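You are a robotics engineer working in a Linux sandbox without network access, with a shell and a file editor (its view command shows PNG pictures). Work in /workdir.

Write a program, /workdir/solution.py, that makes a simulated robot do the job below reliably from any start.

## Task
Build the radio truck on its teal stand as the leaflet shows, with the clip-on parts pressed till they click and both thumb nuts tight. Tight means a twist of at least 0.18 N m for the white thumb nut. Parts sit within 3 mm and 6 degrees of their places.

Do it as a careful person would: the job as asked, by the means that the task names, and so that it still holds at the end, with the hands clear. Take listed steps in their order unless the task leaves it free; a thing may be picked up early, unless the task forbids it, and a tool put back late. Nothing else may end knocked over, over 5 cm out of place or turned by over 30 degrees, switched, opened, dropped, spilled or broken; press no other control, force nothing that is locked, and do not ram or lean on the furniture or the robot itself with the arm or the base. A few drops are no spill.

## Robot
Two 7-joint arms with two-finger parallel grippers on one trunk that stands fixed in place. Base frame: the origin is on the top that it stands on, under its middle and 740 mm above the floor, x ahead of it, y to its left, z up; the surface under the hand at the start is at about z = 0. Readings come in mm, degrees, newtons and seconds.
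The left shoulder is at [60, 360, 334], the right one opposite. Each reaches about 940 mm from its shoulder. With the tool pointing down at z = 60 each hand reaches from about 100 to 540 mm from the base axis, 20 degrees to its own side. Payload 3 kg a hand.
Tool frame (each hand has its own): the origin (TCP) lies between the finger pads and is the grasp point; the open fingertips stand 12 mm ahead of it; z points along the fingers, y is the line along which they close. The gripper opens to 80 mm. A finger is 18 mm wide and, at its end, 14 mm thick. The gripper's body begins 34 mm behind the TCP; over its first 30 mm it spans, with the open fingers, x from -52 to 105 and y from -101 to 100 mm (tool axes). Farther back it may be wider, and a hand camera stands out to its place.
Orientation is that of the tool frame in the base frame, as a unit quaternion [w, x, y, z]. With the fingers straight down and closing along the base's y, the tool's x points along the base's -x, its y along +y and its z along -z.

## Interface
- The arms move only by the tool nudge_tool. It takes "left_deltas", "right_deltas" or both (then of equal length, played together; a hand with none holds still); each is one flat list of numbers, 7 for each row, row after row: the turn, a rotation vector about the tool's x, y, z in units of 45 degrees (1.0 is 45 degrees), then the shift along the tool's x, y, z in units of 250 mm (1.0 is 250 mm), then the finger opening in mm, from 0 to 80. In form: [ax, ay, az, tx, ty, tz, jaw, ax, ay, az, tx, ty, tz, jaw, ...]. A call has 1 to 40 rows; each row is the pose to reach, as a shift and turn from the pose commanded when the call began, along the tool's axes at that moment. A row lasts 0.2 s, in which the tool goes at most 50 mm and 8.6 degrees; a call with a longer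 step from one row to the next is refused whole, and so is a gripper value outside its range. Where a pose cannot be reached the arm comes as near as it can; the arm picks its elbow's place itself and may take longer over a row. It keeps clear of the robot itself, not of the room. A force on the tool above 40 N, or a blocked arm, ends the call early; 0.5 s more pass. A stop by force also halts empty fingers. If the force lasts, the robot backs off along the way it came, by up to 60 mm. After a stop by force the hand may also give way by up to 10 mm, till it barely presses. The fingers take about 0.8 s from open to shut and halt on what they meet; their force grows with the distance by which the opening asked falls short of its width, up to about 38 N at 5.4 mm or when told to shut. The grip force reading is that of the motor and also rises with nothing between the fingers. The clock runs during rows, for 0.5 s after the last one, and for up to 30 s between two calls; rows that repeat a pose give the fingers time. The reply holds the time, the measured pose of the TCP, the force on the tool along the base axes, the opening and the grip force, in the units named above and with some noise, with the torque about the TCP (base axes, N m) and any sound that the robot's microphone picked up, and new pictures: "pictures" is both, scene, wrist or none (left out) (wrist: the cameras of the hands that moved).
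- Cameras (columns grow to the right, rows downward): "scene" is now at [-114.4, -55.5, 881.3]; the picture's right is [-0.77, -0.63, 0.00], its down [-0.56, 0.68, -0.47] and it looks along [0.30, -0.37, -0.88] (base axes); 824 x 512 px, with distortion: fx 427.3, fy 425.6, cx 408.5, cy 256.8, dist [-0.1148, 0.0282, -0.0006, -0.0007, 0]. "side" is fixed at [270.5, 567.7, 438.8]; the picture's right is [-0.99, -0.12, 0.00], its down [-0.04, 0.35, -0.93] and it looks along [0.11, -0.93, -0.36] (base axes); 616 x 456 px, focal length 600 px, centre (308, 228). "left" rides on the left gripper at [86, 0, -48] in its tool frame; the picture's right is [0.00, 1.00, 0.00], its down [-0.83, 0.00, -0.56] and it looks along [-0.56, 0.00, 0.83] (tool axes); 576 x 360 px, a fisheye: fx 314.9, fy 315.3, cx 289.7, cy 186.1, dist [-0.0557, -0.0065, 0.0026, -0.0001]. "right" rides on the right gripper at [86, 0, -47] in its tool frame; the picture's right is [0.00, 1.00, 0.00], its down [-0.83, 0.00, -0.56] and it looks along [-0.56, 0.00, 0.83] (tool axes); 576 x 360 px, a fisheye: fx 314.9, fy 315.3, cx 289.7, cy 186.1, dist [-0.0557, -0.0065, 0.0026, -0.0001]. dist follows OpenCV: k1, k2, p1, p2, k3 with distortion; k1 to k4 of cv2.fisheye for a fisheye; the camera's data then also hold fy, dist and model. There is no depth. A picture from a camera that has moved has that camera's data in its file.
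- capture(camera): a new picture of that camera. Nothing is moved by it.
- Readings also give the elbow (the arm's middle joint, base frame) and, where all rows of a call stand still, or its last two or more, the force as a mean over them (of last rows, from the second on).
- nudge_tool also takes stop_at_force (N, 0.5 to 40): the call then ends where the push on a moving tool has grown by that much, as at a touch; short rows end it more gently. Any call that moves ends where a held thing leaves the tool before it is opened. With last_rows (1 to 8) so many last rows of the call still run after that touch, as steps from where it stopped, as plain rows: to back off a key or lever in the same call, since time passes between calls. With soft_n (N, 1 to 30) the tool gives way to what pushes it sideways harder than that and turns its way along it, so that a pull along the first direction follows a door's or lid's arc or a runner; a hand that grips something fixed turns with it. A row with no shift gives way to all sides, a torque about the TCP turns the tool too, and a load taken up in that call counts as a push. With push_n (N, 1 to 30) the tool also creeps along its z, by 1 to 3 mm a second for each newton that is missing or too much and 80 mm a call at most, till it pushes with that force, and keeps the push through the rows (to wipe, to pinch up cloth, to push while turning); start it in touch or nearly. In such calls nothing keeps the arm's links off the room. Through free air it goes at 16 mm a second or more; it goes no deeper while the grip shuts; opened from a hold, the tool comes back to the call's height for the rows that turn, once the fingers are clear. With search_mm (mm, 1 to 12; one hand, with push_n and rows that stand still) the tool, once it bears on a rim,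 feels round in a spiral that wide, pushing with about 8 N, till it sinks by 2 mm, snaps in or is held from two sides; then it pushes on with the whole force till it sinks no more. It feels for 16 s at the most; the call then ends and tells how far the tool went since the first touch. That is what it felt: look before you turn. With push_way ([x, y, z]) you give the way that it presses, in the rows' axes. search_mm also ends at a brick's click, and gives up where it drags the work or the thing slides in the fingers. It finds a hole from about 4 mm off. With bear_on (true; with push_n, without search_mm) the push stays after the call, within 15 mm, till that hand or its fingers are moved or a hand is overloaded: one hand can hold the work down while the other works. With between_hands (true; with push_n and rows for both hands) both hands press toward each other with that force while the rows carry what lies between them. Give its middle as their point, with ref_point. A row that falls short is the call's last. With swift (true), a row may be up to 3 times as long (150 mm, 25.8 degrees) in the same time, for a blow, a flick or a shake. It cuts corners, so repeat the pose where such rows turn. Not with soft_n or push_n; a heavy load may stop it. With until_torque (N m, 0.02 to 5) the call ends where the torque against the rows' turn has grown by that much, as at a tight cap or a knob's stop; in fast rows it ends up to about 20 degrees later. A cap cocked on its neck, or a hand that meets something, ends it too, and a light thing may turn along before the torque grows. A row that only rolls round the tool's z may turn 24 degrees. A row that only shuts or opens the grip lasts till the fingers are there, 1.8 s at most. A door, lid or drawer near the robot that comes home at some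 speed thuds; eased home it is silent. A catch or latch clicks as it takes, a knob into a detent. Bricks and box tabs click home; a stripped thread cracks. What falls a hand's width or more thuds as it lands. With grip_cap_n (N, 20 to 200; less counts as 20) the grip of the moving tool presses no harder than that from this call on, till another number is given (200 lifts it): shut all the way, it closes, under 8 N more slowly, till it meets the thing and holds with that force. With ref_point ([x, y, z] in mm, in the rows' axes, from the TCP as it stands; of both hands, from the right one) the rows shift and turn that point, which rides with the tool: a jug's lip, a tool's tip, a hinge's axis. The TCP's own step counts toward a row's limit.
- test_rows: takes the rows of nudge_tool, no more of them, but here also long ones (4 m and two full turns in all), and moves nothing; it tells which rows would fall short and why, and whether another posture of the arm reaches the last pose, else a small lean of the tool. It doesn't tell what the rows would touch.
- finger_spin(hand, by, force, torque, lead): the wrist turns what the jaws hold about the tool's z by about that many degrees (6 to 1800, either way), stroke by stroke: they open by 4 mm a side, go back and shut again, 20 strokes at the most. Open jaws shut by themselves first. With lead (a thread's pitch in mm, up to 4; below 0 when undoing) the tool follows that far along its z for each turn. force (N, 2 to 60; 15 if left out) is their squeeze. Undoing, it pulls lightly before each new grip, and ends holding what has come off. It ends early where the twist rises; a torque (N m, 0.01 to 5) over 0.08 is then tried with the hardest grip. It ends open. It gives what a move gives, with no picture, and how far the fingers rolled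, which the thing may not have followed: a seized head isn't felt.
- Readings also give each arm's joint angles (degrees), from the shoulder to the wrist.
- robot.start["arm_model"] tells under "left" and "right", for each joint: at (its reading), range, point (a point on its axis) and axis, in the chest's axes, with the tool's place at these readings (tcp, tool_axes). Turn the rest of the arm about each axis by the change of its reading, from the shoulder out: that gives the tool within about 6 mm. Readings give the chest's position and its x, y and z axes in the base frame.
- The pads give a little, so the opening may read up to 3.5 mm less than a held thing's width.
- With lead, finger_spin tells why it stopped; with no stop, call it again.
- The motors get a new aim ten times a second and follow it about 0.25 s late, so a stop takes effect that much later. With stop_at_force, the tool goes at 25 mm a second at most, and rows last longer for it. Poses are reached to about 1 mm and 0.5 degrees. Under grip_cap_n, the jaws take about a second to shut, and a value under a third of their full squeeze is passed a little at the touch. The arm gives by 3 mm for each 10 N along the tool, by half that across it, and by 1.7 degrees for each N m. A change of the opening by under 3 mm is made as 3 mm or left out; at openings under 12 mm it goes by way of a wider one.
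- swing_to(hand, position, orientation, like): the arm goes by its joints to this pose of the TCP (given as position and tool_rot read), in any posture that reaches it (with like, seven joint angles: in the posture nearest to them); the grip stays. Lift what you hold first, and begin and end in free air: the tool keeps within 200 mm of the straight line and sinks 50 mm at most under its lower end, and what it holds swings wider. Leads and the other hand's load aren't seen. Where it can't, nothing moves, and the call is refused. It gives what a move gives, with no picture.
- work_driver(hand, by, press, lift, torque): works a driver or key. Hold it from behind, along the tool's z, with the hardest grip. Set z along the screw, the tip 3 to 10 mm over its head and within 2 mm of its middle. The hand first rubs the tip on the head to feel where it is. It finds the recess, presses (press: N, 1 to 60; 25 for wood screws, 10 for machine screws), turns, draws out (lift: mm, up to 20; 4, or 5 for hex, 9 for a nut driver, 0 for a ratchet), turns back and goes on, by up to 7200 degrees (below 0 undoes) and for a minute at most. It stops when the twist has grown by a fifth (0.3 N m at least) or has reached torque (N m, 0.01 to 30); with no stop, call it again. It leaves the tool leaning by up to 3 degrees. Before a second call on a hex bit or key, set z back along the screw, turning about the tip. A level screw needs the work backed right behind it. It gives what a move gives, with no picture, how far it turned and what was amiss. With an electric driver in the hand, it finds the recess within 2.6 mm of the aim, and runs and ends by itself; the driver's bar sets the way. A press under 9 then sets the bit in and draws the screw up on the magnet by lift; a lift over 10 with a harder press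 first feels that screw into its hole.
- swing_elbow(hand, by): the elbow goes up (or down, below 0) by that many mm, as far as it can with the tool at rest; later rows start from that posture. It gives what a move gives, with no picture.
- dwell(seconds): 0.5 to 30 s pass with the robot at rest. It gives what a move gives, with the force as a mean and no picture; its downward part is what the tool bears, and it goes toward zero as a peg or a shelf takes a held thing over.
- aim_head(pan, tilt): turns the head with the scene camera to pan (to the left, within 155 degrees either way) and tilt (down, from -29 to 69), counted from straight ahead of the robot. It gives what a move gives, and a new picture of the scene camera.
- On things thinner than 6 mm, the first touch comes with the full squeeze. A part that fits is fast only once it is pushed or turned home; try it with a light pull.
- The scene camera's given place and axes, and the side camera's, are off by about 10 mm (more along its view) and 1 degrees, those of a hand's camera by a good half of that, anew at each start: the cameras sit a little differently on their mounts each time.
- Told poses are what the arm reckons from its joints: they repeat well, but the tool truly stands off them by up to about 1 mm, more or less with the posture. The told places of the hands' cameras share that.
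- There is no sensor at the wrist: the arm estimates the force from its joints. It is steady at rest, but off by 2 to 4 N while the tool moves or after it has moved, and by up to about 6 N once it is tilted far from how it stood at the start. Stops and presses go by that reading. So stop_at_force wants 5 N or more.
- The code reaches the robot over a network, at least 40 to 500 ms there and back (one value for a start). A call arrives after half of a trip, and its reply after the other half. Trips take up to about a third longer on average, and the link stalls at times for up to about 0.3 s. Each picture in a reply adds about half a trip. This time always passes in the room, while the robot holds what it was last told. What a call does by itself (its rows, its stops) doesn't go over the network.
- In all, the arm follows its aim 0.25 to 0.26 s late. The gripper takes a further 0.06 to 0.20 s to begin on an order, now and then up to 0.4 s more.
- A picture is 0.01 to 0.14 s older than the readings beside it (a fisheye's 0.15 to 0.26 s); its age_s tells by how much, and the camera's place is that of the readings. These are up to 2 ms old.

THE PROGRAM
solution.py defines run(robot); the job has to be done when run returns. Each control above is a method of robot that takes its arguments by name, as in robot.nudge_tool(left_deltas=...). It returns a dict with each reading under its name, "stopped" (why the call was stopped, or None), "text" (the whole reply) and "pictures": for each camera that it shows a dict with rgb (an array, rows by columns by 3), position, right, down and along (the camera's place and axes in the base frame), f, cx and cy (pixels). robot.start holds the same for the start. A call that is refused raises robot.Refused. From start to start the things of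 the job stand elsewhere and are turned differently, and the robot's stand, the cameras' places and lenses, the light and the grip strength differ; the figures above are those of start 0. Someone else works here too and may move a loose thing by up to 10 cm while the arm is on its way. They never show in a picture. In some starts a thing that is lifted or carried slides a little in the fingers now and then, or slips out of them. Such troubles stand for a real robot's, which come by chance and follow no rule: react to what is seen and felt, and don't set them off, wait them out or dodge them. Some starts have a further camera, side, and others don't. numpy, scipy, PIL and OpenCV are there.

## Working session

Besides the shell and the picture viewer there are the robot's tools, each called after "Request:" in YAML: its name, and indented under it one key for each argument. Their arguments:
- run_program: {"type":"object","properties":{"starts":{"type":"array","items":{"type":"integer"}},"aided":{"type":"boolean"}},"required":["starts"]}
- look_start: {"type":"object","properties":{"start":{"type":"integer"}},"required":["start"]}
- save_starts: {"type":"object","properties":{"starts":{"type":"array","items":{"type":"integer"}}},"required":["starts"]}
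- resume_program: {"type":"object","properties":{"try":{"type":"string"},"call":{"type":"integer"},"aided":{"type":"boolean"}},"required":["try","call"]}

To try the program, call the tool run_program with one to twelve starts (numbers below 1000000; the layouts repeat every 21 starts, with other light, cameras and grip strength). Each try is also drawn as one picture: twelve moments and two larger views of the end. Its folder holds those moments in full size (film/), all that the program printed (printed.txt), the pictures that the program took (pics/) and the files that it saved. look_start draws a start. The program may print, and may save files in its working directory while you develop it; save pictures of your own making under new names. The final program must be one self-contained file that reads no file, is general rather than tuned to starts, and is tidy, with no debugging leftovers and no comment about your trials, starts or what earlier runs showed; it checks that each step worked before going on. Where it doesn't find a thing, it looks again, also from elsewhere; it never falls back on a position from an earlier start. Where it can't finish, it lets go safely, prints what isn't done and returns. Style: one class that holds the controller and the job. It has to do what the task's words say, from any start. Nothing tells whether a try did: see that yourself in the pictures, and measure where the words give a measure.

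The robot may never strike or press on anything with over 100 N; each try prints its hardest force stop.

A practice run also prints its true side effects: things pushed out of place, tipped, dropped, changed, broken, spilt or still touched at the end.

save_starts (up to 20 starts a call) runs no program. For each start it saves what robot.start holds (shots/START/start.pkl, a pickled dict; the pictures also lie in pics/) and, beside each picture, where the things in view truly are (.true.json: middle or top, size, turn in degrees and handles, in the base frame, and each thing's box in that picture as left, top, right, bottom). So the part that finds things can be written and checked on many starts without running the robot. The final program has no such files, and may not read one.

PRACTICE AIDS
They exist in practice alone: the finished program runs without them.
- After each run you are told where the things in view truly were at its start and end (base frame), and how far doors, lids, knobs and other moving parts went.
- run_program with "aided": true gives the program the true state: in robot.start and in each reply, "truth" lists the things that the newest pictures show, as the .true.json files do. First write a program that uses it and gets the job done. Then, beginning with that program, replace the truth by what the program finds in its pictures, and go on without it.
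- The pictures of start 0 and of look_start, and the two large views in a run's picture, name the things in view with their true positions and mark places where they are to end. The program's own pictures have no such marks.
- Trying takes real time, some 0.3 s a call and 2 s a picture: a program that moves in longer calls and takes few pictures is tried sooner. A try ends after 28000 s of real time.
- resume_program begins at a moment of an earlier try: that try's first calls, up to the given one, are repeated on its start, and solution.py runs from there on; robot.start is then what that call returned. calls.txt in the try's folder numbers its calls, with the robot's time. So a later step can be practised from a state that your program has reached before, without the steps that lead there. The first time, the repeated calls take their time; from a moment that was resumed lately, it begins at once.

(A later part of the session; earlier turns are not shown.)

```bash
cd /workdir; cat src/30_vision.py
```

```text
# ---------------------------------------------------------------- pictures

def grey_of(rgb):
    """The colour that the grey table has in a picture."""
    pixels = rgb[::4, ::4].reshape(-1, 3) + np.float32(1)
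    shares = pixels / pixels.mean(1, keepdims=True)
    plain = np.ptp(shares, axis=1) <= max(0.45, np.percentile(np.ptp(shares, axis=1), 20))
    return np.median(shares[plain], 0) * np.median(pixels[plain])


def make_view(picture, correction):
    """A picture with its lens and its camera's frame, as told and as corrected."""
    told = shift(*picture["position"])
    u, _, v = np.linalg.svd(np.array([picture["right"], picture["down"], picture["along"]], float).T)
    told[:3, :3] = u @ v
    image = np.asarray(picture["rgb"], np.uint8).tobytes(), np.shape(picture["rgb"])
    rgb = np.frombuffer(image[0], np.uint8).reshape(image[1])
    return Record(rgb=rgb, image=image, grey=grey_of(rgb), told=told, frame=told @ correction,
                  blockers=[], focal=np.array([picture["f"], picture.get("fy", picture["f"])]),
                  centre=np.array([picture["cx"], picture["cy"]]), bend=np.array(picture["dist"], float))


@lru_cache(12)
def smoothed(image):
    return cv2.GaussianBlur(np.frombuffer(image[0], np.uint8).reshape(image[1]).astype(np.float32), (0, 0), 0.6)


def bent(view, angle):
    k, square = view.bend, angle * angle
    return 1 + square * (k[0] + square * (k[1] + square * (k[2] + square * k[3])))


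def project(view, points):
    """Pixels of points in a hand camera's fisheye picture."""
    local = (points - view.frame[:3, 3]) @ view.frame[:3, :3]
    radius = np.hypot(local[..., 0], local[..., 1]) + 1e-9
    angle = np.minimum(np.arctan2(radius, local[..., 2]), 1.45)
    return local[..., :2] * (angle * bent(view, angle) / radius)[..., None] * view.focal + view.centre


def rays(view, pixels):
    flat = (np.asarray(pixels, float) - view.centre) / view.focal
    radius = norm(flat, axis=-1) + 1e-9
    angle = radius
    for _ in range(10):
        angle = radius / bent(view, angle)
    local = np.concatenate([flat * (np.sin(angle) / radius)[..., None], np.cos(angle)[..., None]], -1)
    return local @ view.frame[:3, :3].T


def on_level(view, pixels, height):
    ways = rays(view, pixels)
    return view.frame[:3, 3] + ways * ((height - view.frame[2, 3]) / ways[..., 2:])


def in_picture(view, pixels, margin=3):
    height, width = view.rgb.shape[:2]
    x, y = abs(pixels[..., 0] - width / 2), abs(pixels[..., 1] - height / 2)
    return (x < width / 2 - margin) & (y < height / 2 - margin) & (x * x + y * y < (0.545 * width - margin) ** 2)


def sample(image, pixels):
    pixels = np.asarray(pixels, np.float32)
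    flat = pixels.reshape(-1, pixels.shape[-2], 2)
    values = cv2.remap(image, flat[..., 0], flat[..., 1], cv2.INTER_LINEAR, borderMode=cv2.BORDER_REPLICATE)
    return values.reshape(pixels.shape[:-1] + image.shape[2:])


def seen_edges(view, shape, frame, others=(), most=700):
    """The shape's edges that this picture shows past the fingers and the other (shape, frame) pairs."""
    eye = view.frame[:3, 3]
    points, tangents = outline(shape, frame, eye, most)
    keep = np.flatnonzero(in_picture(view, project(view, points), 5))
    for other, place in list(view.blockers) + list(others):
        keep = keep[~hidden(other, place, points[keep], eye)]
    return points[keep], tangents[keep]


def find_edges(view, points, tangents, reach):
    """For each edge point: pixels to the picture's nearest edge, how sure that is, and pixels per mm of motion."""
    pixels = project(view, points)
    along = unit(project(view, points + 0.1 * tangents) - pixels)
    across = along[:, ::-1] * [-1, 1]
    gain = np.stack([((project(view, points + 0.05 * way) - pixels) * across).sum(1) / 0.05 for way in np.eye(3)], 1)
    steps = np.arange(-reach - 1, reach + 1.01, 0.5)
    line = pixels[:, None] + across[:, None] * steps[:, None]
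    profile = sum(sample(smoothed(view.image), line + k * along[:, None]) for k in (-1.2, 0, 1.2)) / 3
    slope = norm(profile[:, 2:] - profile[:, :-2], axis=2)
    middle = slope[:, 1:-1]
    merit = np.sqrt(middle) * (middle >= slope[:, :-2]) * (middle >= slope[:, 2:]) * np.exp(-(steps[2:-2] / reach) ** 2)
    best, rows = merit.argmax(1) + 1, np.arange(len(points))
    before, peak, after = slope[rows, best - 1], slope[rows, best], slope[rows, best + 1]
    offset = steps[best + 1] + 0.25 * (before - after) / np.minimum(before - 2 * peak + after, -1e-6)
    found = (merit.max(1) > 0) & in_picture(view, pixels, reach + 2)
    return np.where(found, offset, 0), found * peak ** 2 / (peak ** 2 + 49), gain


def robust_step(slopes, offsets, weights, stiffness, pull, reach):
    """Least-squares step that discounts stray edges and is held back by a prior."""
    step = np.zeros(slopes.shape[1])
    for _ in range(6):
        weight = weights / (1 + ((offsets - slopes @ step) / max(0.5, reach / 4)) ** 2) ** 2
        step = np.linalg.solve(slopes.T @ (slopes * weight[:, None]) + stiffness,
                               slopes.T @ (weight * offsets) + stiffness @ pull)
    return step


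def group_edges(views, members, frame, others):
    """What each picture shows of the edges of a rigid group of (shape, offset) members, in the group's frame."""
    edges = []
    for view, (shape, offset) in product(views, members):
        rest = [(other, frame @ place) for other, place in members if place is not offset] + list(others)
        points, tangents = seen_edges(view, shape, frame @ offset, rest)
        edges += [(view, apply(inv(frame), points), tangents @ frame[:3, :3])] * bool(len(points))
    return edges


def fit(views, members, frame, spread, others, reaches=(5, 3, 2, 2, 1.5)):
    """Moves a rigid group of (shape, offset) members till its edges lie on the pictures' edges.

    spread says how far the frame may be off, in shifts along and turns about the base's axes."""
    stiffness = 3 * np.diag(np.array(spread, float) ** -2)
    start, edges = frame, []
    for index, reach in enumerate(reaches):
        if index % 2 == 0:
            edges = group_edges(views, members, frame, others)
        if not edges:
            return frame
        rows = []
        for view, points, tangents in edges:
            points = apply(frame, points)
            zoom = np.clip(230 / norm(points.mean(0) - view.frame[:3, 3]), 1, max(1, reach / 2))
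            offsets, weights, gain = find_edges(view, points, tangents @ frame[:3, :3].T, round(2 * reach * zoom) / 2)
            rows.append(np.c_[gain, np.radians(np.cross(points - frame[:3, 3], gain)), offsets, weights])
        rows = np.vstack(rows)
        pull = np.r_[start[:3, 3] - frame[:3, 3], untwist(start @ inv(frame))[3:]]
        frame = moved(frame, robust_step(rows[:, :6], rows[:, 6], rows[:, 7], stiffness, pull, reach))
    return frame


def edge_field(image, floor=1.5):
    """Per pixel, how surely a thin edge passes, as a vector at twice the angle of its normal."""
    dx, dy = cv2.Sobel(image, cv2.CV_32F, 1, 0, scale=1 / 8), cv2.Sobel(image, cv2.CV_32F, 0, 1, scale=1 / 8)
    mix = np.full((1, 3), 1 / 3, np.float32)
    xx, yy, xy = (cv2.GaussianBlur(cv2.transform(a * b, mix), (0, 0), 0.7) for a, b in ((dx, dx), (dy, dy), (dx, dy)))
    vectors = cv2.merge([xx - yy, 2 * xy])
    energy = cv2.magnitude(xx - yy, 2 * xy) + 1e-6
    slope = np.sqrt(energy)
    ridge = np.maximum(slope - 0.8 * cv2.GaussianBlur(slope, (0, 0), 3), 0) ** 2
    noise = max(0.5, floor * float(np.median(slope[::3, ::3]))) ** 2
    return vectors * (ridge / (ridge + noise) / energy)[..., None]


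@lru_cache(24)
def field_of(image, blur):
    return cv2.GaussianBlur(field_of(image, 0), (0, 0), blur) if blur else edge_field(smoothed(image))


def edge_support(view, points, tangents, blur=0.0, shifts=np.zeros((1, 3))):
    """For each shift and edge point, how well the picture bears that edge out (-1 to 1)."""
    along = unit(project(view, points + 0.1 * tangents) - project(view, points))
    wanted = np.c_[along[:, 1] ** 2 - along[:, 0] ** 2, -2 * along[:, 0] * along[:, 1]].astype(np.float32)
    pixels = project(view, points + shifts[:, None])
    return np.einsum("spk,pk->sp", sample(field_of(view.image, blur), pixels), wanted) * in_picture(view, pixels)


def support(views, shape, frame, others=(), slack=0):
    """The share of the shape's visible edges that the pictures bear out within the slack, and how many points that rests on."""
    shifts = slack * np.vstack([np.zeros(3), np.eye(3), -np.eye(3)])[:7 if slack else 1]
    values = [edge_support(view, *edges, shifts=shifts).max(0) for view in views
              for edges in [seen_edges(view, shape, frame, others, 400)] if len(edges[0])]
    return (float(np.concatenate(values).mean()), sum(map(len, values))) if values else (0.0, 0)


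def search(views, shape, frame, span, turns, others=(), step=1.5):
    """The best fitting frame among level shifts within the span and the given turns about the shape's middle."""
    line = np.arange(-span, span + 0.01, step)
    shifts = np.array([[x, y, 0] for x in line for y in line])
    middle = shift(*apply(frame, shape.middle))
    best = -np.inf, frame
    for angles in turns:
        place = middle @ twist(np.r_[0, 0, 0, angles]) @ inv(middle) @ frame
        total = np.zeros(len(shifts))
        for view in views:
            points, tangents = seen_edges(view, shape, place, others, 220)
            if len(points):
                blur = round(0.9 * step * view.focal[0] / norm(middle[:3, 3] - view.frame[:3, 3])) / 2
                total += edge_support(view, points, tangents, blur, shifts).sum(1) / (len(points) + 20)
        if total.max() > best[0]:
            best = total.max(), shift(*shifts[total.argmax()]) @ place
    return best[1]


def pin_group(views, members, frame, others):
    """The frame within a few mm of this one that fits a level group of (shape, offset) members best, and how sure that is."""
    edges, shifts = group_edges(views, members, frame, others), np.mgrid[-4:4.1:0.5, -4:4.1:0.5, 0:1].reshape(3, -1).T

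    def merits(place, shifts, blur):
        total = sum(edge_support(view, apply(place, points), tangents @ place[:3, :3].T, blur, shifts).sum(1)
                    for view, points, tangents in edges)
        strays = norm((shifts + place[:3, 3] - frame[:3, 3])[:, :2], axis=1) ** 2 + apart(place, frame)[1] ** 2
        return total / (sum(len(edge[1]) for edge in edges) + 40) - 0.008 * strays

    yaws, options = np.arange(-1.4, 1.5, 0.7), []
    scores = np.array([merits(frame @ turn("z", yaw), shifts, 1.0) for yaw in yaws])
    for _ in range(4):
        yaw, best = np.unravel_index(scores.argmax(), scores.shape)
        scores[:, norm(shifts - shifts[best], axis=1) < 1.3] = -np.inf
        option = shift(*shifts[best]) @ frame @ turn("z", yaws[yaw])
        option = fit(views, members, option, (0.8, 0.8, 0.7, 0.3, 0.3, 0.5), others, (3, 2, 2, 1.5))
        options.append((option, merits(option, np.zeros((1, 3)), 0)[0]))
    return max(options, key=lambda option: option[1])


def imprint(view, shape, frame, others):
    """The edges that the picture shows on a held shape past the others, as points and directions in the tool's frame."""
    field, eye = field_of(view.image, 0), view.frame[:3, 3]
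    pixels = np.argwhere(norm(field, axis=2) > 0.7)[::2, ::-1]
    pixels = pixels[in_picture(view, pixels, 4)]
    enter, leave = cast(shape, apply(inv(frame), eye), rays(view, pixels) @ frame[:3, :3])
    depth = np.where(enter < leave + 4, enter, np.inf).min(1)
    pixels, depth = pixels[np.isfinite(depth)], depth[np.isfinite(depth), None]
    angles = np.arctan2(*field[pixels[:, 1], pixels[:, 0]].T[::-1]) / 2
    points, further = (eye + depth * rays(view, pixels + step * np.c_[-np.sin(angles), np.cos(angles)]) for step in (0, 1))
    keep = np.flatnonzero(~np.any([hidden(*blocker, points, eye) for blocker in view.blockers + others], 0))
    keep = keep[::len(keep) // 300 + 1]
    return apply(inv(view.tool), points[keep]), unit(further - points)[keep] @ view.tool[:3, :3]


def best_slide(view, marks, leeway, middle, angles, step, count, blur):
    """Of the slides and turns between the pads round the middle one, the likeliest for these marks, and how well it fits.

    A thing slides down most readily; other ways count for nothing from the leeway on."""
    slides = middle[:3, 3] + step * np.mgrid[-count:count + 1, :1, -count:count + 1].reshape(3, -1).T
    moves = slides @ view.tool[:3, :3].T
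    doubts = norm(moves[:, :2], axis=1) / leeway + np.maximum(moves[:, 2] / leeway, -moves[:, 2] / 50)
    found = []
    for angle in untwist(middle)[4] + angles:
        frame = view.tool @ turn("y", angle)
        scores = edge_support(view, apply(frame, marks[0]), marks[1] @ frame[:3, :3].T, blur, moves).mean(1)
        scores *= np.maximum(1 - doubts - abs(angle) / (4 * leeway), 0)
        found.append((shift(*slides[scores.argmax()]) @ turn("y", angle), scores.max()))
    return max(found, key=lambda each: each[1])


def track(view, marks, leeway, others):
    """How a held thing with this imprint has slid in the tool's frame, if the picture plainly shows it past the others."""
    points, eye = apply(view.tool, marks[0]), view.frame[:3, 3]
    if len(points) < 20 or any(hidden(*other, points - drop, eye).mean() > 0.1 for other in others for drop in (0, [0, 0, 6])):
        return np.eye(4)
    still = best_slide(view, marks, 30, np.eye(4), np.arange(-1, 1.1, 0.5), 0.25, 2, 0)[1]
    rough = best_slide(view, marks, leeway, np.eye(4), np.arange(-24, 25, 3), 1, 11, 1.5)[0]
    slide, score = best_slide(view, marks, leeway, rough, np.arange(-3, 3.1, 0.75), 0.3, 4, 0)
    return slide if score > max(0.25, still + 0.12) else np.eye(4)


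def teal_blob(rgb):
    """The pixels of the largest teal patch."""
    hue, colourful, bright = cv2.split(cv2.cvtColor(np.ascontiguousarray(rgb), cv2.COLOR_RGB2HSV))
    mask = ((abs(hue.astype(int) - 90) < 12) & (colourful > 85) & (bright > 20)).astype(np.uint8)
    count, labels, stats, _ = cv2.connectedComponentsWithStats(cv2.morphologyEx(mask, cv2.MORPH_OPEN, np.ones((3, 3))))
    return np.argwhere(labels == 1 + stats[1:, 4].argmax())[:, ::-1] if count > 1 else np.zeros((0, 2))


def head_ray(picture, pixel):
    lens = np.array([[picture["f"], 0, picture["cx"]], [0, picture.get("fy", picture["f"]), picture["cy"]], [0, 0, 1]])
    flat = cv2.undistortPoints(np.array([[pixel]], float), lens, np.array(picture.get("dist", [0] * 5), float))
    return np.r_[flat.ravel(), 1] @ np.array([picture["right"], picture["down"], picture["along"]])


def rough_mount(views, stand):
    """The camera's correction and the stand's frame that match the stand's teal outline in the pictures."""
    ways = np.array([[np.cos(angle), np.sin(angle)] for angle in np.arange(16) * np.pi / 8])
    blobs = [teal_blob(view.rgb) for view in views]
    extents = [(blob @ ways.T).max(0) for blob in blobs]
    middle = np.median([on_level(view, blob.mean(0), 12) for view, blob in zip(views, blobs)], 0)

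    def misfit(values):
        corners = apply(shift(*values[6:8]) @ turn("z", values[8]), stand.corners[:16])
        for view in views:
            view.frame = view.told @ twist(values)
        misses = [(project(view, corners) @ ways.T).max(0) - extent for view, extent in zip(views, extents)]
        return np.concatenate(misses + [values[:3] / 8, values[3:6]])

    best = min((least_squares(misfit, np.r_[np.zeros(6), middle[:2], yaw], loss="soft_l1") for yaw in (-150, -90, -30)),
               key=lambda result: result.cost).x
    return twist(best), shift(*best[6:8]) @ turn("z", best[8])


def pad_edges(view):
    """Points and directions (base frame) along the edges of both finger pads."""
    ends = PAD_EDGES + [0, view.opening / 2, 0]
    starts, stops = apply(view.tool, np.vstack([ends, ends * [1, -1, 1]])).transpose(1, 0, 2)
    return np.linspace(starts, stops, 10).reshape(-1, 3), np.tile(unit(stops - starts), (10, 1))


def match_pads(views, correction):
    """The camera's correction, shifted across its view so that the finger pads fall on their edges in the pictures."""
    shifts, scores = np.mgrid[-7:7.1:0.5, -7:7.1:0.5, 0:1].reshape(3, -1).T, 0
    for view in views:
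        view.frame = view.told @ correction
        scores += edge_support(view, *pad_edges(view), 1.0, -shifts @ view.frame[:3, :3].T).sum(1)
    return correction @ shift(*shifts[scores.argmax()])


def fit_mount(views, shape, frame, correction, reaches, pads=True):
    """Refines the camera's correction and an upright shape's frame together, on the edges of the shape and the pads."""
    stiffness = 3 * np.diag(np.array([6, 6, 6, 1, 1, 1, 20, 20, 0.5, 10.0]) ** -2)
    for reach in reaches:
        rows = []
        for view in views:
            view.frame = view.told @ correction
            for (points, tangents), free in [(seen_edges(view, shape, frame), 1)] + [(pad_edges(view), 0)] * pads:
                offsets, weights, gain = find_edges(view, points, tangents, reach)
                axes, turning = view.frame[:3, :3], np.radians(np.cross(points - view.frame[:3, 3], gain))
                yawing = np.radians(np.cross(points - frame[:3, 3], gain))[:, 2]
                rows.append(np.c_[-gain @ axes, -turning @ axes, free * gain, free * yawing, offsets, weights * (3 - 2 * free)])
        rows, pull = np.vstack(rows), np.r_[-untwist(correction), 0, 0, -frame[2, 3], 0]
        step = robust_step(rows[:, :10], rows[:, 10], rows[:, 11], stiffness, pull, reach)
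        correction, frame = correction @ twist(step), moved(frame, np.r_[step[6:9], 0, 0, step[9]])
    for view in views:
        view.frame = view.told @ correction
    return correction, frame


def find_mount(views, shape):
    """The camera's correction and the stand's frame, from pictures that show the stand."""
    correction, frame = rough_mount(views, shape)
    correction, frame = fit_mount(views, shape, frame, correction, (6, 4, 3), pads=False)
    frame = max((frame, frame @ turn("z", 180)), key=lambda each: support(views, shape, each)[0])
    return fit_mount(views, shape, frame, match_pads(views, correction), (6, 5, 4, 3, 2, 2, 2, 1.5))
```

```bash
cd /workdir; grep -c "thumb" runs/06[5-9]*/printed.txt runs/07[0-3]*/printed.txt | grep -v ":0"; echo; cat dev/t_sag.py; cat dev/st_push.py; cat dev/off.py; sed -n 1,60p src/20_parts.py | head -5; grep -n "^STUD\|^THREAD\|^TOPPLING\|^OUTBOARD\|^ENTRIES\|^TWISTS\|^CLIPPED\|^HIDING\|^UNSTEADY\|^LEDGE\|^PITCH" src/*.py
```

```text
from wrap import *
import sys
SH=make_kit()
def wide(view,marks,lever,angles,middle,step,count,blur,leeway=5):
    slides=middle[:3,3]+step*np.mgrid[-count:count+1,:1,-count:count+1].reshape(3,-1).T
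    moves=slides@view.tool[:3,:3].T
    doubts=norm(moves[:,:2],axis=1)/leeway+np.maximum(moves[:,2]/leeway,-moves[:,2]/50); found=[]
    for angle in untwist(middle)[4]+angles:
        frame=view.tool@turn('y',angle)
        sc=edge_support(view,apply(frame,marks[0]),marks[1]@frame[:3,:3].T,blur,moves).mean(1)
        sc*=np.maximum(1-doubts-abs(angle)/(250 if lever*np.sign(angle)<-6 else 4*leeway),0)
        found.append((shift(*slides[sc.argmax()])@turn('y',angle),sc.max()))
    return max(found,key=lambda e:e[1])
NAMES={'chassis':'truck chassis','body':'truck body','geared axle':'geared axle','plain axle':'plain axle'}
for run in sys.argv[1:]:
    prev=None
    for v in views_of(run):
        h=[(k,T) for k,T,st in v.things if st=='held']
        if not h: prev=None; continue
        k,T=h[0]; sh=SH.get(k) or SH.setdefault(k,make_shape(SOLIDS[k])); dress(v)
        truck=[(SH.get(a) or SH.setdefault(a,make_shape(SOLIDS[a])),F) for a,F,st in v.things if st=='fitted' and a!='stand']
        if prev is not None and prev[0]==k and prev[2]:
            marks=prev[1]; pts,eye=apply(v.tool,marks[0]),v.frame[:3,3]
            lever=np.cross(v.tool[:3,1],apply(T,sh.centre)-v.tool[:3,3])[2]
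            tilt=[t['tilt'] for t in v.truth if k in t['name']][:1]; mine=round(np.degrees(np.arccos(np.clip(T[2,2],-1,1))))
            if len(pts)<20: print(run,v.n,k,'FEW',len(pts))
            else:
                hid=any(hidden(*o,pts-d,eye).mean()>0.1 for o in truck for d in (0,[0,0,6]))
                still=best_slide(v,marks,30,np.eye(4),np.arange(-1,1.1,0.5),0.25,2,0)[1]
                r=wide(v,marks,lever,np.arange(-51,52,3),np.eye(4),1,11,1.5)[0]; s,sc=wide(v,marks,lever,np.arange(-3,3.1,0.75),r,0.3,4,0)
                print(run,v.n,k.replace(' ','_'),'HID' if hid else '-','n',len(pts),'lever %.0f still %.2f best %.2f'%(lever,still,sc),fmt(untwist(s)[[0,2,4]]),'tilt',tilt,mine,'FLAG' if sc>max(0.25,still+0.12) else '',flush=True)
        first=prev is None or prev[0]!=k
        prev=(k,imprint(v,sh,T,truck) if first else None,first)
import glob,re,collections
out=collections.defaultdict(list)
for f in sorted(glob.glob('/workdir/runs/06[0-7]*/log.txt')+glob.glob('/workdir/runs/07*/log.txt')):
    k=None; h=None; snap=False
    for l in open(f):
        m=re.match(r'\d+ == ([a-z ]+) (left|right)',l)
        if m: k=m[1]
        m=re.match(r'\d+ thumb ([a-z ]+) (left|right)',l)
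        if m: k='T '+m[1]; h=0; out[k].append('|')
        m=re.match(r'\d+ pecks \[([^\]]*)\]',l)
        if m: h=float(m[1].split()[-1]); snap=False; out[k].append('|%.1f:'%h)
        if 'snap' in l: snap=True
        m=re.match(r'\d+ pushed \[\S+ \S+ (\S+)\] (\S+)',l)
        if m: out[k].append('%.1f/%d%s'%(h+float(m[1]),float(m[2]),'*' if snap else '')); snap=False
for k,v in out.items(): print(k,' '.join(v).replace(': ',':'))
from wrap import *
from fake import Fake
def offline(run,n,start=None):
    d=glob.glob(f'/workdir/runs/{run}*')[0]; b=Dev(Fake((start if start is not None else int(d.split('start')[-1]))%21)); b.load(run,n); b.loud=True
    for a in b.arms: b.robot.q[a.name]=PARK.copy()
    b.state.update(b.robot.reply()); return b
def why(b,part,targets,around=None,there=None,lean=180,tag=''):
    h=b.holds[part.kind]; starts=part.frame@part.shape.symmetries; picks,places=starts[:,None]@h.frames,targets[:40,None]@h.frames
    ex=np.where(-places[...,2,2]<np.cos(np.radians(lean)),np.inf,0)
    bd=h.costs+least_costs(h,starts,0,75)+least_costs(h,targets,0,min(lean,75)); g=np.flatnonzero(np.isfinite(bd))
    sp=lambda F:np.vstack([F[:,:2,3]-part.shape.radius-30,F[:,:2,3]+part.shape.radius+30])
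    A=make_relief(b.things(part) if around is None else around,b.fixtures,sp(starts)); B=make_relief(b.things(part) if there is None else there,b.fixtures,sp(targets))
    g=np.random.default_rng(0).permutation(g)[:max(60,2400//len(picks))]
    t,_=room_costs(A,picks[:,g],h.widths[g],TAKING); l,_=room_costs(B,places[:,g],h.widths[g],LEAVING); f=np.array([hold_fits(h,i) for i in g])
    ft,fl=np.isfinite(t).any(0)&f,np.isfinite(l).any(0)&f; s=''
    for a in b.arms:
        s+=' %s pick %d place %d'%(a.name,sum(b.approach(a,picks[:,g[i]],t[:,i],(part.shape,inv(h.frames[g[i]])),PARK) is not None for i in np.flatnonzero(ft)[:20]),sum(b.approach(a,places[:,g[i]],l[:,i],(part.shape,inv(h.frames[g[i]])),PARK) is not None for i in np.flatnonzero(fl)[:20]))
    print(tag,part.kind,part.frame[:3,3].round(),'n',len(g),'take',ft.sum(),'leave',fl.sum(),'all',(ft&fl).sum(),s,flush=True)

# ---------------------------------------------------------------- the kit (x to the truck's front, z up)

BOTH = (-1, 1)

src/20_parts.py:181:CLIPPED = ("motor", "receiver", "bumper", "bull bar", "roll bar", "seat", "exhaust", "aerial", "cab", "beacon")
src/20_parts.py:183:STUD = 3.7
src/20_parts.py:185:PITCH, THREAD = 1.0, 6.0
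src/20_parts.py:187:ENTRIES = {"chassis": 7, "battery": 6, "geared axle": 12, "plain axle": 12, "body": 37, "spare wheel": 28, "nut": 11}
src/20_parts.py:189:LEDGE = 28
src/20_parts.py:191:HIDING = ("chassis", "body", "spare wheel", "nut", "cab")
src/20_parts.py:193:OUTBOARD = ("motor", "bumper", "bull bar")
src/20_parts.py:195:TOPPLING = ("bull bar", "exhaust", "aerial", "beacon")
src/20_parts.py:197:TWISTS = {"roll bar": (0, 3.2, -3.2)}
src/35_detect.py:19:UNSTEADY = ("roll bar", "bull bar", "exhaust")
```

```bash
cd /workdir; cat dev/ed.py; cat dev/inline.sh; cat dev/res.sh; cat dev/lg.sh; nproc; cat src/35_detect.py | sed -n 150,337p
```

```text
def sub(path, *pairs):
    path=path if path.startswith('/') else __import__('glob').glob('/workdir/src/%s*'%path)[0]
    s=open(path).read()
    for a,b in pairs:
        assert s.count(a)==1,(path,a,s.count(a)); s=s.replace(a,b)
    open(path,'w').write(s)
#!/bin/bash
# solution.py = sources + logging wrapper in one file
cd /workdir; ./build.sh; { cat dev/sol.py; grep -v "^from sol import\|shots/0/start.pkl" dev/wrap.py; echo "run=runner(lambda b: b.build())"; } > solution.py
#!/bin/bash
# res.sh RUN_startS n : solution.py continues the job from that saved state
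cat > /workdir/solution.py <<F
import sys,os; sys.path.insert(0,'/workdir/dev')
from wrap import *
def body(b):
    b.load('$1',$2)
    for p in b.parts: p.tries=0
    try: ${3:-b.assemble()}
    finally: b.finish()
run=runner(body)
F
#!/bin/bash
# lg.sh RUN_startS from to : log lines without routine ones
awk -v a=${2:-0} -v b=${3:-99999} '$1>=a && $1<=b' /workdir/runs/$1*/log.txt | grep -v "^[0-9]* \(carrier\|tipped\|spin\|sink\|shut\|pushed\|steady\|--\) " | grep -v " grip .* $" | grep -v "heard: snap\|stopped nudge row .*touch\|stopped finge" | awk '!($2=="place" && $(NF-7)+0>0.5)' | awk '!($2=="inspect" && $(NF-7)+0<2.5 && $(NF-6)+0>0.5)' | cut -c1-${W:-150}
2

def proposals(chart, stack, busy, shape, templates, count):
    """The best scoring frames of a shape by each of the templates, among the busy cells of the chart."""
    paint, size = BINS + np.bincount(shape.paints).argmax(), int(shape.radius / CELL / 1.5) | 1
    share = cv2.blur(stack[1:8, paint, RIM:-RIM, RIM:-RIM].max(0).astype(np.float32), (size, size))
    busy = busy & (cv2.dilate(share, np.ones((size, size))) > (-1 if shape.gleam else 15))
    cells, places, found = np.argwhere(busy) @ stack.strides[2:], chart.grid[busy], []
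    for template in templates if len(cells) else ():
        scores, turns = scan(stack, cells, template, template.turns)
        for _ in range(count):
            best = scores.argmax()
            found.append((scores[best], shift(*places[best]) @ turn("z", turns[best]) @ template.pose))
            scores[norm(places - places[best], axis=1) < 7] = -1
    return sorted(found, key=lambda each: -each[0])


def footprint(chart, shape, frame, margin):
    mask = np.zeros(chart.seen.shape, np.uint8)
    cells = ((apply(frame, shape.skin)[:, :2] - chart.low) / CELL).round().astype(int)
    mask[tuple(cells[((cells >= 0) & (cells < mask.shape)).all(1)].T)] = 1
    return cv2.distanceTransform(1 - mask, cv2.DIST_L2, 3) <= margin / CELL


def overlap(shape, frame, others):
    """The largest share of a shape that lies well inside one of the others."""
    points = apply(frame, shape.skin[::3])
    return max([(depths(other, apply(inv(place), points)).min(1) < -1.5).mean() for other, place in others
                if norm(apply(place, other.middle) - apply(frame, shape.middle)) < other.radius + shape.radius] + [0])


def settle(views, shape, frame, others):
    """Fits a resting shape to the pictures; where it leans on one of the others, it may be raised and tilted."""
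    middle = shift(*apply(frame, shape.middle))
    members = [(shape, inv(middle) @ frame)]
    flat = shift(z=-apply(frame, shape.corners)[:, 2].min()) @ frame
    leans = overlap(shape, shift(z=-2) @ flat, others) > 0 or abs(flat[2, 3] - frame[2, 3]) > 2
    spread = (3, 3, 3, 5, 5, 4) if leans else (3, 3, 0.5, 0.4, 0.4, 4)
    return fit(views, members, middle, spread, others) @ members[0][1]


def pin_down(views, shape, frame, others, span, loyalty=0):
    """The best fit of a resting shape near the frame, either way round; turning it round costs the loyalty."""
    middle = shift(*apply(frame, shape.middle))
    others = [(other, place) for other, place in others
              if norm(apply(place, other.middle) - middle[:3, 3]) < other.radius + shape.radius + 70]
    upright = shape.symmetries[:, :3, :3] @ frame[2, :3] @ frame[2, :3] > 0.98
    step = min(6, 150 / shape.radius)
    turns = [(0,)] if upright.sum() > 2 else [(angle - step, angle, angle + step) for angle in (0, 180)[:3 - upright.sum()]]
    options = [frame] + [search(views, shape, frame, span, np.outer(each, (0, 0, 1)), others) for each in turns]
    options = [settle(views, shape, option, others) for option in options]
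    return max(options, key=lambda option: merit_of(views, shape, option, others) - loyalty * apart(option, frame)[1] / 180)


def find_near(views, shape, seat, others):
    """The frame of a part that should be on its seat but may be askew, and the merit of that fit."""
    turns = np.mgrid[-2:3, -2:3, -1:2].reshape(3, -1).T * min(12, 400 / shape.radius) @ seat[:3, :3].T
    options = [seat] + [search(views[-1:], shape, seat, 9, each, others) for each in (turns, [(0, 0, 180)])]
    options = [fit(views, [(shape, np.eye(4))], option, (2, 2, 2, 2, 2, 3), others) for option in options]
    merits = [merit_of(views, shape, option, others) + 0.08 * (option is options[0]) for option in options]
    return options[np.argmax(merits)], max(merits)


def find_parts(chart, views, kit, kinds, others, allowed, tumbled, doubt):
    """Yields (kind, frame, merit) for those of the kinds that the chart shows, given the (shape, frame) pairs known.

    Unless they may have tumbled, parts that stand firmly are only sought the right way up.
    doubt gives for a kind and a frame what is to be taken off its merit."""
    stack, others = evidence(chart), list(others)
    strength = cv2.dilate(cv2.blur(norm(chart.edges[1:7], axis=3).max(0), (5, 5)), np.ones((17, 17)))
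    busy = allowed & (chart.seen > 0.1) & ((strength > 0.18) | (norm(hues(chart.colours[3]), axis=2) > 0.3))
    busy[1::2], busy[:, 1::2] = False, False
    for shape, frame in others:
        if shape is not kit["stand"]:
            busy &= ~footprint(chart, shape, frame, 3)
            stack[:, :, RIM:-RIM, RIM:-RIM] *= ~footprint(chart, shape, frame, 1)
    for kind in sorted(kinds, key=FINDING_ORDER.index):
        shape, options = kit[kind], []
        templates = [each for each in shape.templates
                     if tumbled or each.pose[2, 2] > (-0.5 if kind in UNSTEADY else 0.99)]
        for score, frame in proposals(chart, stack, busy, shape, templates, 6)[:10]:
            near = best_views(views, apply(frame, shape.middle), 6)
            if near and score > 0.3:
                frame = settle(near, shape, frame, others)
                if overlap(shape, frame, others) < 0.03:
                    hidden_away = support(near, shape, frame, others)[1] < 40
                    options.append((merit_of(near, shape, frame, others) + 0.6 * score - 0.3 * hidden_away - doubt(kind, frame), frame))
        merit, frame = max(options, key=lambda each: each[0], default=(0, None))
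        if merit > 0.62:
            near = best_views(views, apply(frame, shape.middle), 8)
            frame = right_way(near, shape, pin_down(near, shape, frame, others, shape.radius / 6), others)
            others.append((shape, frame))
            busy &= ~footprint(chart, shape, frame, 6)
            stack[:, :, RIM:-RIM, RIM:-RIM] *= ~footprint(chart, shape, frame, 2)
            yield kind, frame, merit


def long_lines(chart, axis, length):
    """Where the chart has a long straight edge on the table whose normal is the given axis."""
    strength = np.maximum(chart.edges[0, ..., 0] * (2 * axis - 1), 0)
    strength = cv2.dilate(strength, np.ones((3, 1) if axis == 0 else (1, 3)))
    size = int(length / CELL) | 1
    return cv2.blur(strength, (size, 1) if axis == 0 else (1, size))


def find_wall(chart, nearest):
    """The y of the crease between the table and the wall on the right, or None."""
    ys = chart.grid[0, :, 1]
    seen = chart.seen > 0.3
    profile = (long_lines(chart, 1, 10) * seen).sum(0) / (seen.sum(0) + 60) * (ys < nearest)
    return ys[profile > 0.6 * profile.max()].max() + 3 if profile.max() > 0.25 else None


def find_easels(chart, nearest):
    """The foot's x and the span in y of each leaflet."""
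    feature = np.log(chart.colours[0, ..., 0] / chart.colours[0, ..., 2])
    paper = cv2.blur(((feature > 0.07) & (feature < 0.35)).astype(np.float32), (21, 5))
    feet = (long_lines(chart, 0, 30) > 0.25) & (np.roll(paper, -5, 0) > 0.45) & (chart.grid[..., 0] > nearest)
    feet = cv2.morphologyEx(feet.astype(np.uint8), cv2.MORPH_CLOSE, np.ones((1, 41)))
    count, labels = cv2.connectedComponents(feet)
    found = []
    for label in range(1, count):
        xs, ys = chart.grid[labels == label].T
        ends = ys.min() - 4, ys.max() + (4 if ys.max() < chart.grid[0, -1, 1] - 30 else 600)
        if np.ptp(ys) > (200 if ends[1] - ends[0] < 600 else 30):
            found.append((np.percentile(xs, 5), *ends))
    return found


def resting_poses(shape, symmetries):
    """The frames in which the shape rests on a table, with its middle over the origin; upright comes first."""
    points = shape.middle + np.mgrid[-11:12, -11:12, -11:12].reshape(3, -1).T * np.ptp(shape.corners, axis=0) / 23
    shape.centre = points[depths(shape, points).min(1) < 0].mean(0)
    planes = np.unique(ConvexHull(shape.corners).equations.round(4) + 0.0, axis=0)
    heights = -(planes[:, :3] @ shape.centre + planes[:, 3])
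    feet = shape.centre + planes[:, :3] * heights[:, None]
    stable = (feet @ planes[:, :3].T + planes[:, 3]).max(1) < 0.02
    downs = []
    for down in sorted(planes[stable, :3], key=lambda way: round(way[2], 2) + abs(way[1]) / 10):
        if all((symmetries[:, :3, :3] @ down @ known).max() < 0.96 for known in downs):
            downs.append(unit(down * (abs(down) > 0.03)))
    poses = []
    for down in downs:
        axis = np.cross(down, [0, 0, -1]) if abs(down[2]) < 0.9999 else np.array([0, 1, 0])
        pose = twist(np.r_[0, 0, 0, unit(axis) * np.degrees(np.arccos(np.clip(-down[2], -1, 1)))])
        poses.append(shift(*-apply(pose, shape.middle)[:2], -apply(pose, shape.corners)[:, 2].min()) @ pose)
    return poses


def make_template(shape, pose, dice):
    """The level edges and painted spots that a resting shape shows from above, and the turns that tell it apart."""
    eyes = [np.array([x, y, 300.0]) for x, y in ((0, 0), (150, 40), (-40, 150), (-150, -40), (40, -150))]
    points, tangents = map(np.vstack, zip(*(outline(shape, pose, eye) for eye in eyes)))
    level = dice.choice(np.flatnonzero((abs(tangents[:, 2]) < 0.6) & (points[:, 2] < LEVELS[-1] + 4)), 110)
    spots = apply(pose, shape.spots)
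    shown = np.flatnonzero((sum(~hidden(shape, pose, spots, eye) for eye in eyes) >= 3) & (spots[:, 2] < LEVELS[-1] + 4))
    shown = shown[np.linspace(0, len(shown) - 1, 40).astype(int)]
    alike = (shape.symmetries[:, :3, :3] @ pose[2, :3] @ pose[2, :3] > 0.999).sum()
    span = norm(points[:, :2], axis=1).max()
    return Record(pose=pose, edges=points[level], angles=np.degrees(np.arctan2(tangents[level, 0], -tangents[level, 1])),
                  spots=spots[shown], paints=BINS + shape.paints[shown],
                  turns=np.arange(0, 360 / alike, min(15, 190 / span)))


def make_kit():
    """The shape of each kind of part, with its symmetries and a template for each resting pose."""
    kit, dice = {}, np.random.default_rng(0)
    for kind, solids in SOLIDS.items():
        shape = kit[kind] = make_shape(solids)
        shape.symmetries, shape.gleam = SYMMETRIES[kind], make_shape(GLEAM) if kind == "exhaust" else None
        shape.look_alike, shape.marks = TELLTALES.get(kind, (np.eye(4), []))
        inside = depths(shape, shape.skin)
        colours = shape.colours[np.where(inside < 0.01, np.arange(len(solids)), -1).argmax(1)]
        groups = [dice.permutation(np.flatnonzero(colours == paint)) for paint in PAINTS]
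        groups = [group[:int(6 * len(group) ** 0.5)] for group in groups]
        shape.spots, shape.paints = shape.skin[np.concatenate(groups)], np.repeat(range(len(PAINTS)), list(map(len, groups)))
        poses = [pose for pose in resting_poses(shape, shape.symmetries) if apply(pose, shape.centre)[2] < 45]
        shape.templates = [make_template(shape, pose, dice) for pose in poses if kind != "stand"]
    for template in kit["exhaust"].templates:
        template.spots = apply(template.pose, np.linspace((0, 0, 3), (0, 0, 40), 20))
        template.paints = np.full(20, GLINT)
    return kit


def best_views(views, point, count):
    """The nearest views that have the point well inside their picture and in plain sight."""
    shown = [view for view in views if in_picture(view, project(view, point), 12)
             and not any(hidden(*blocker, point[None], view.frame[:3, 3])[0] for blocker in view.blockers)]
    return sorted(shown, key=lambda view: norm(view.frame[:3, 3] - point))[:count]
```

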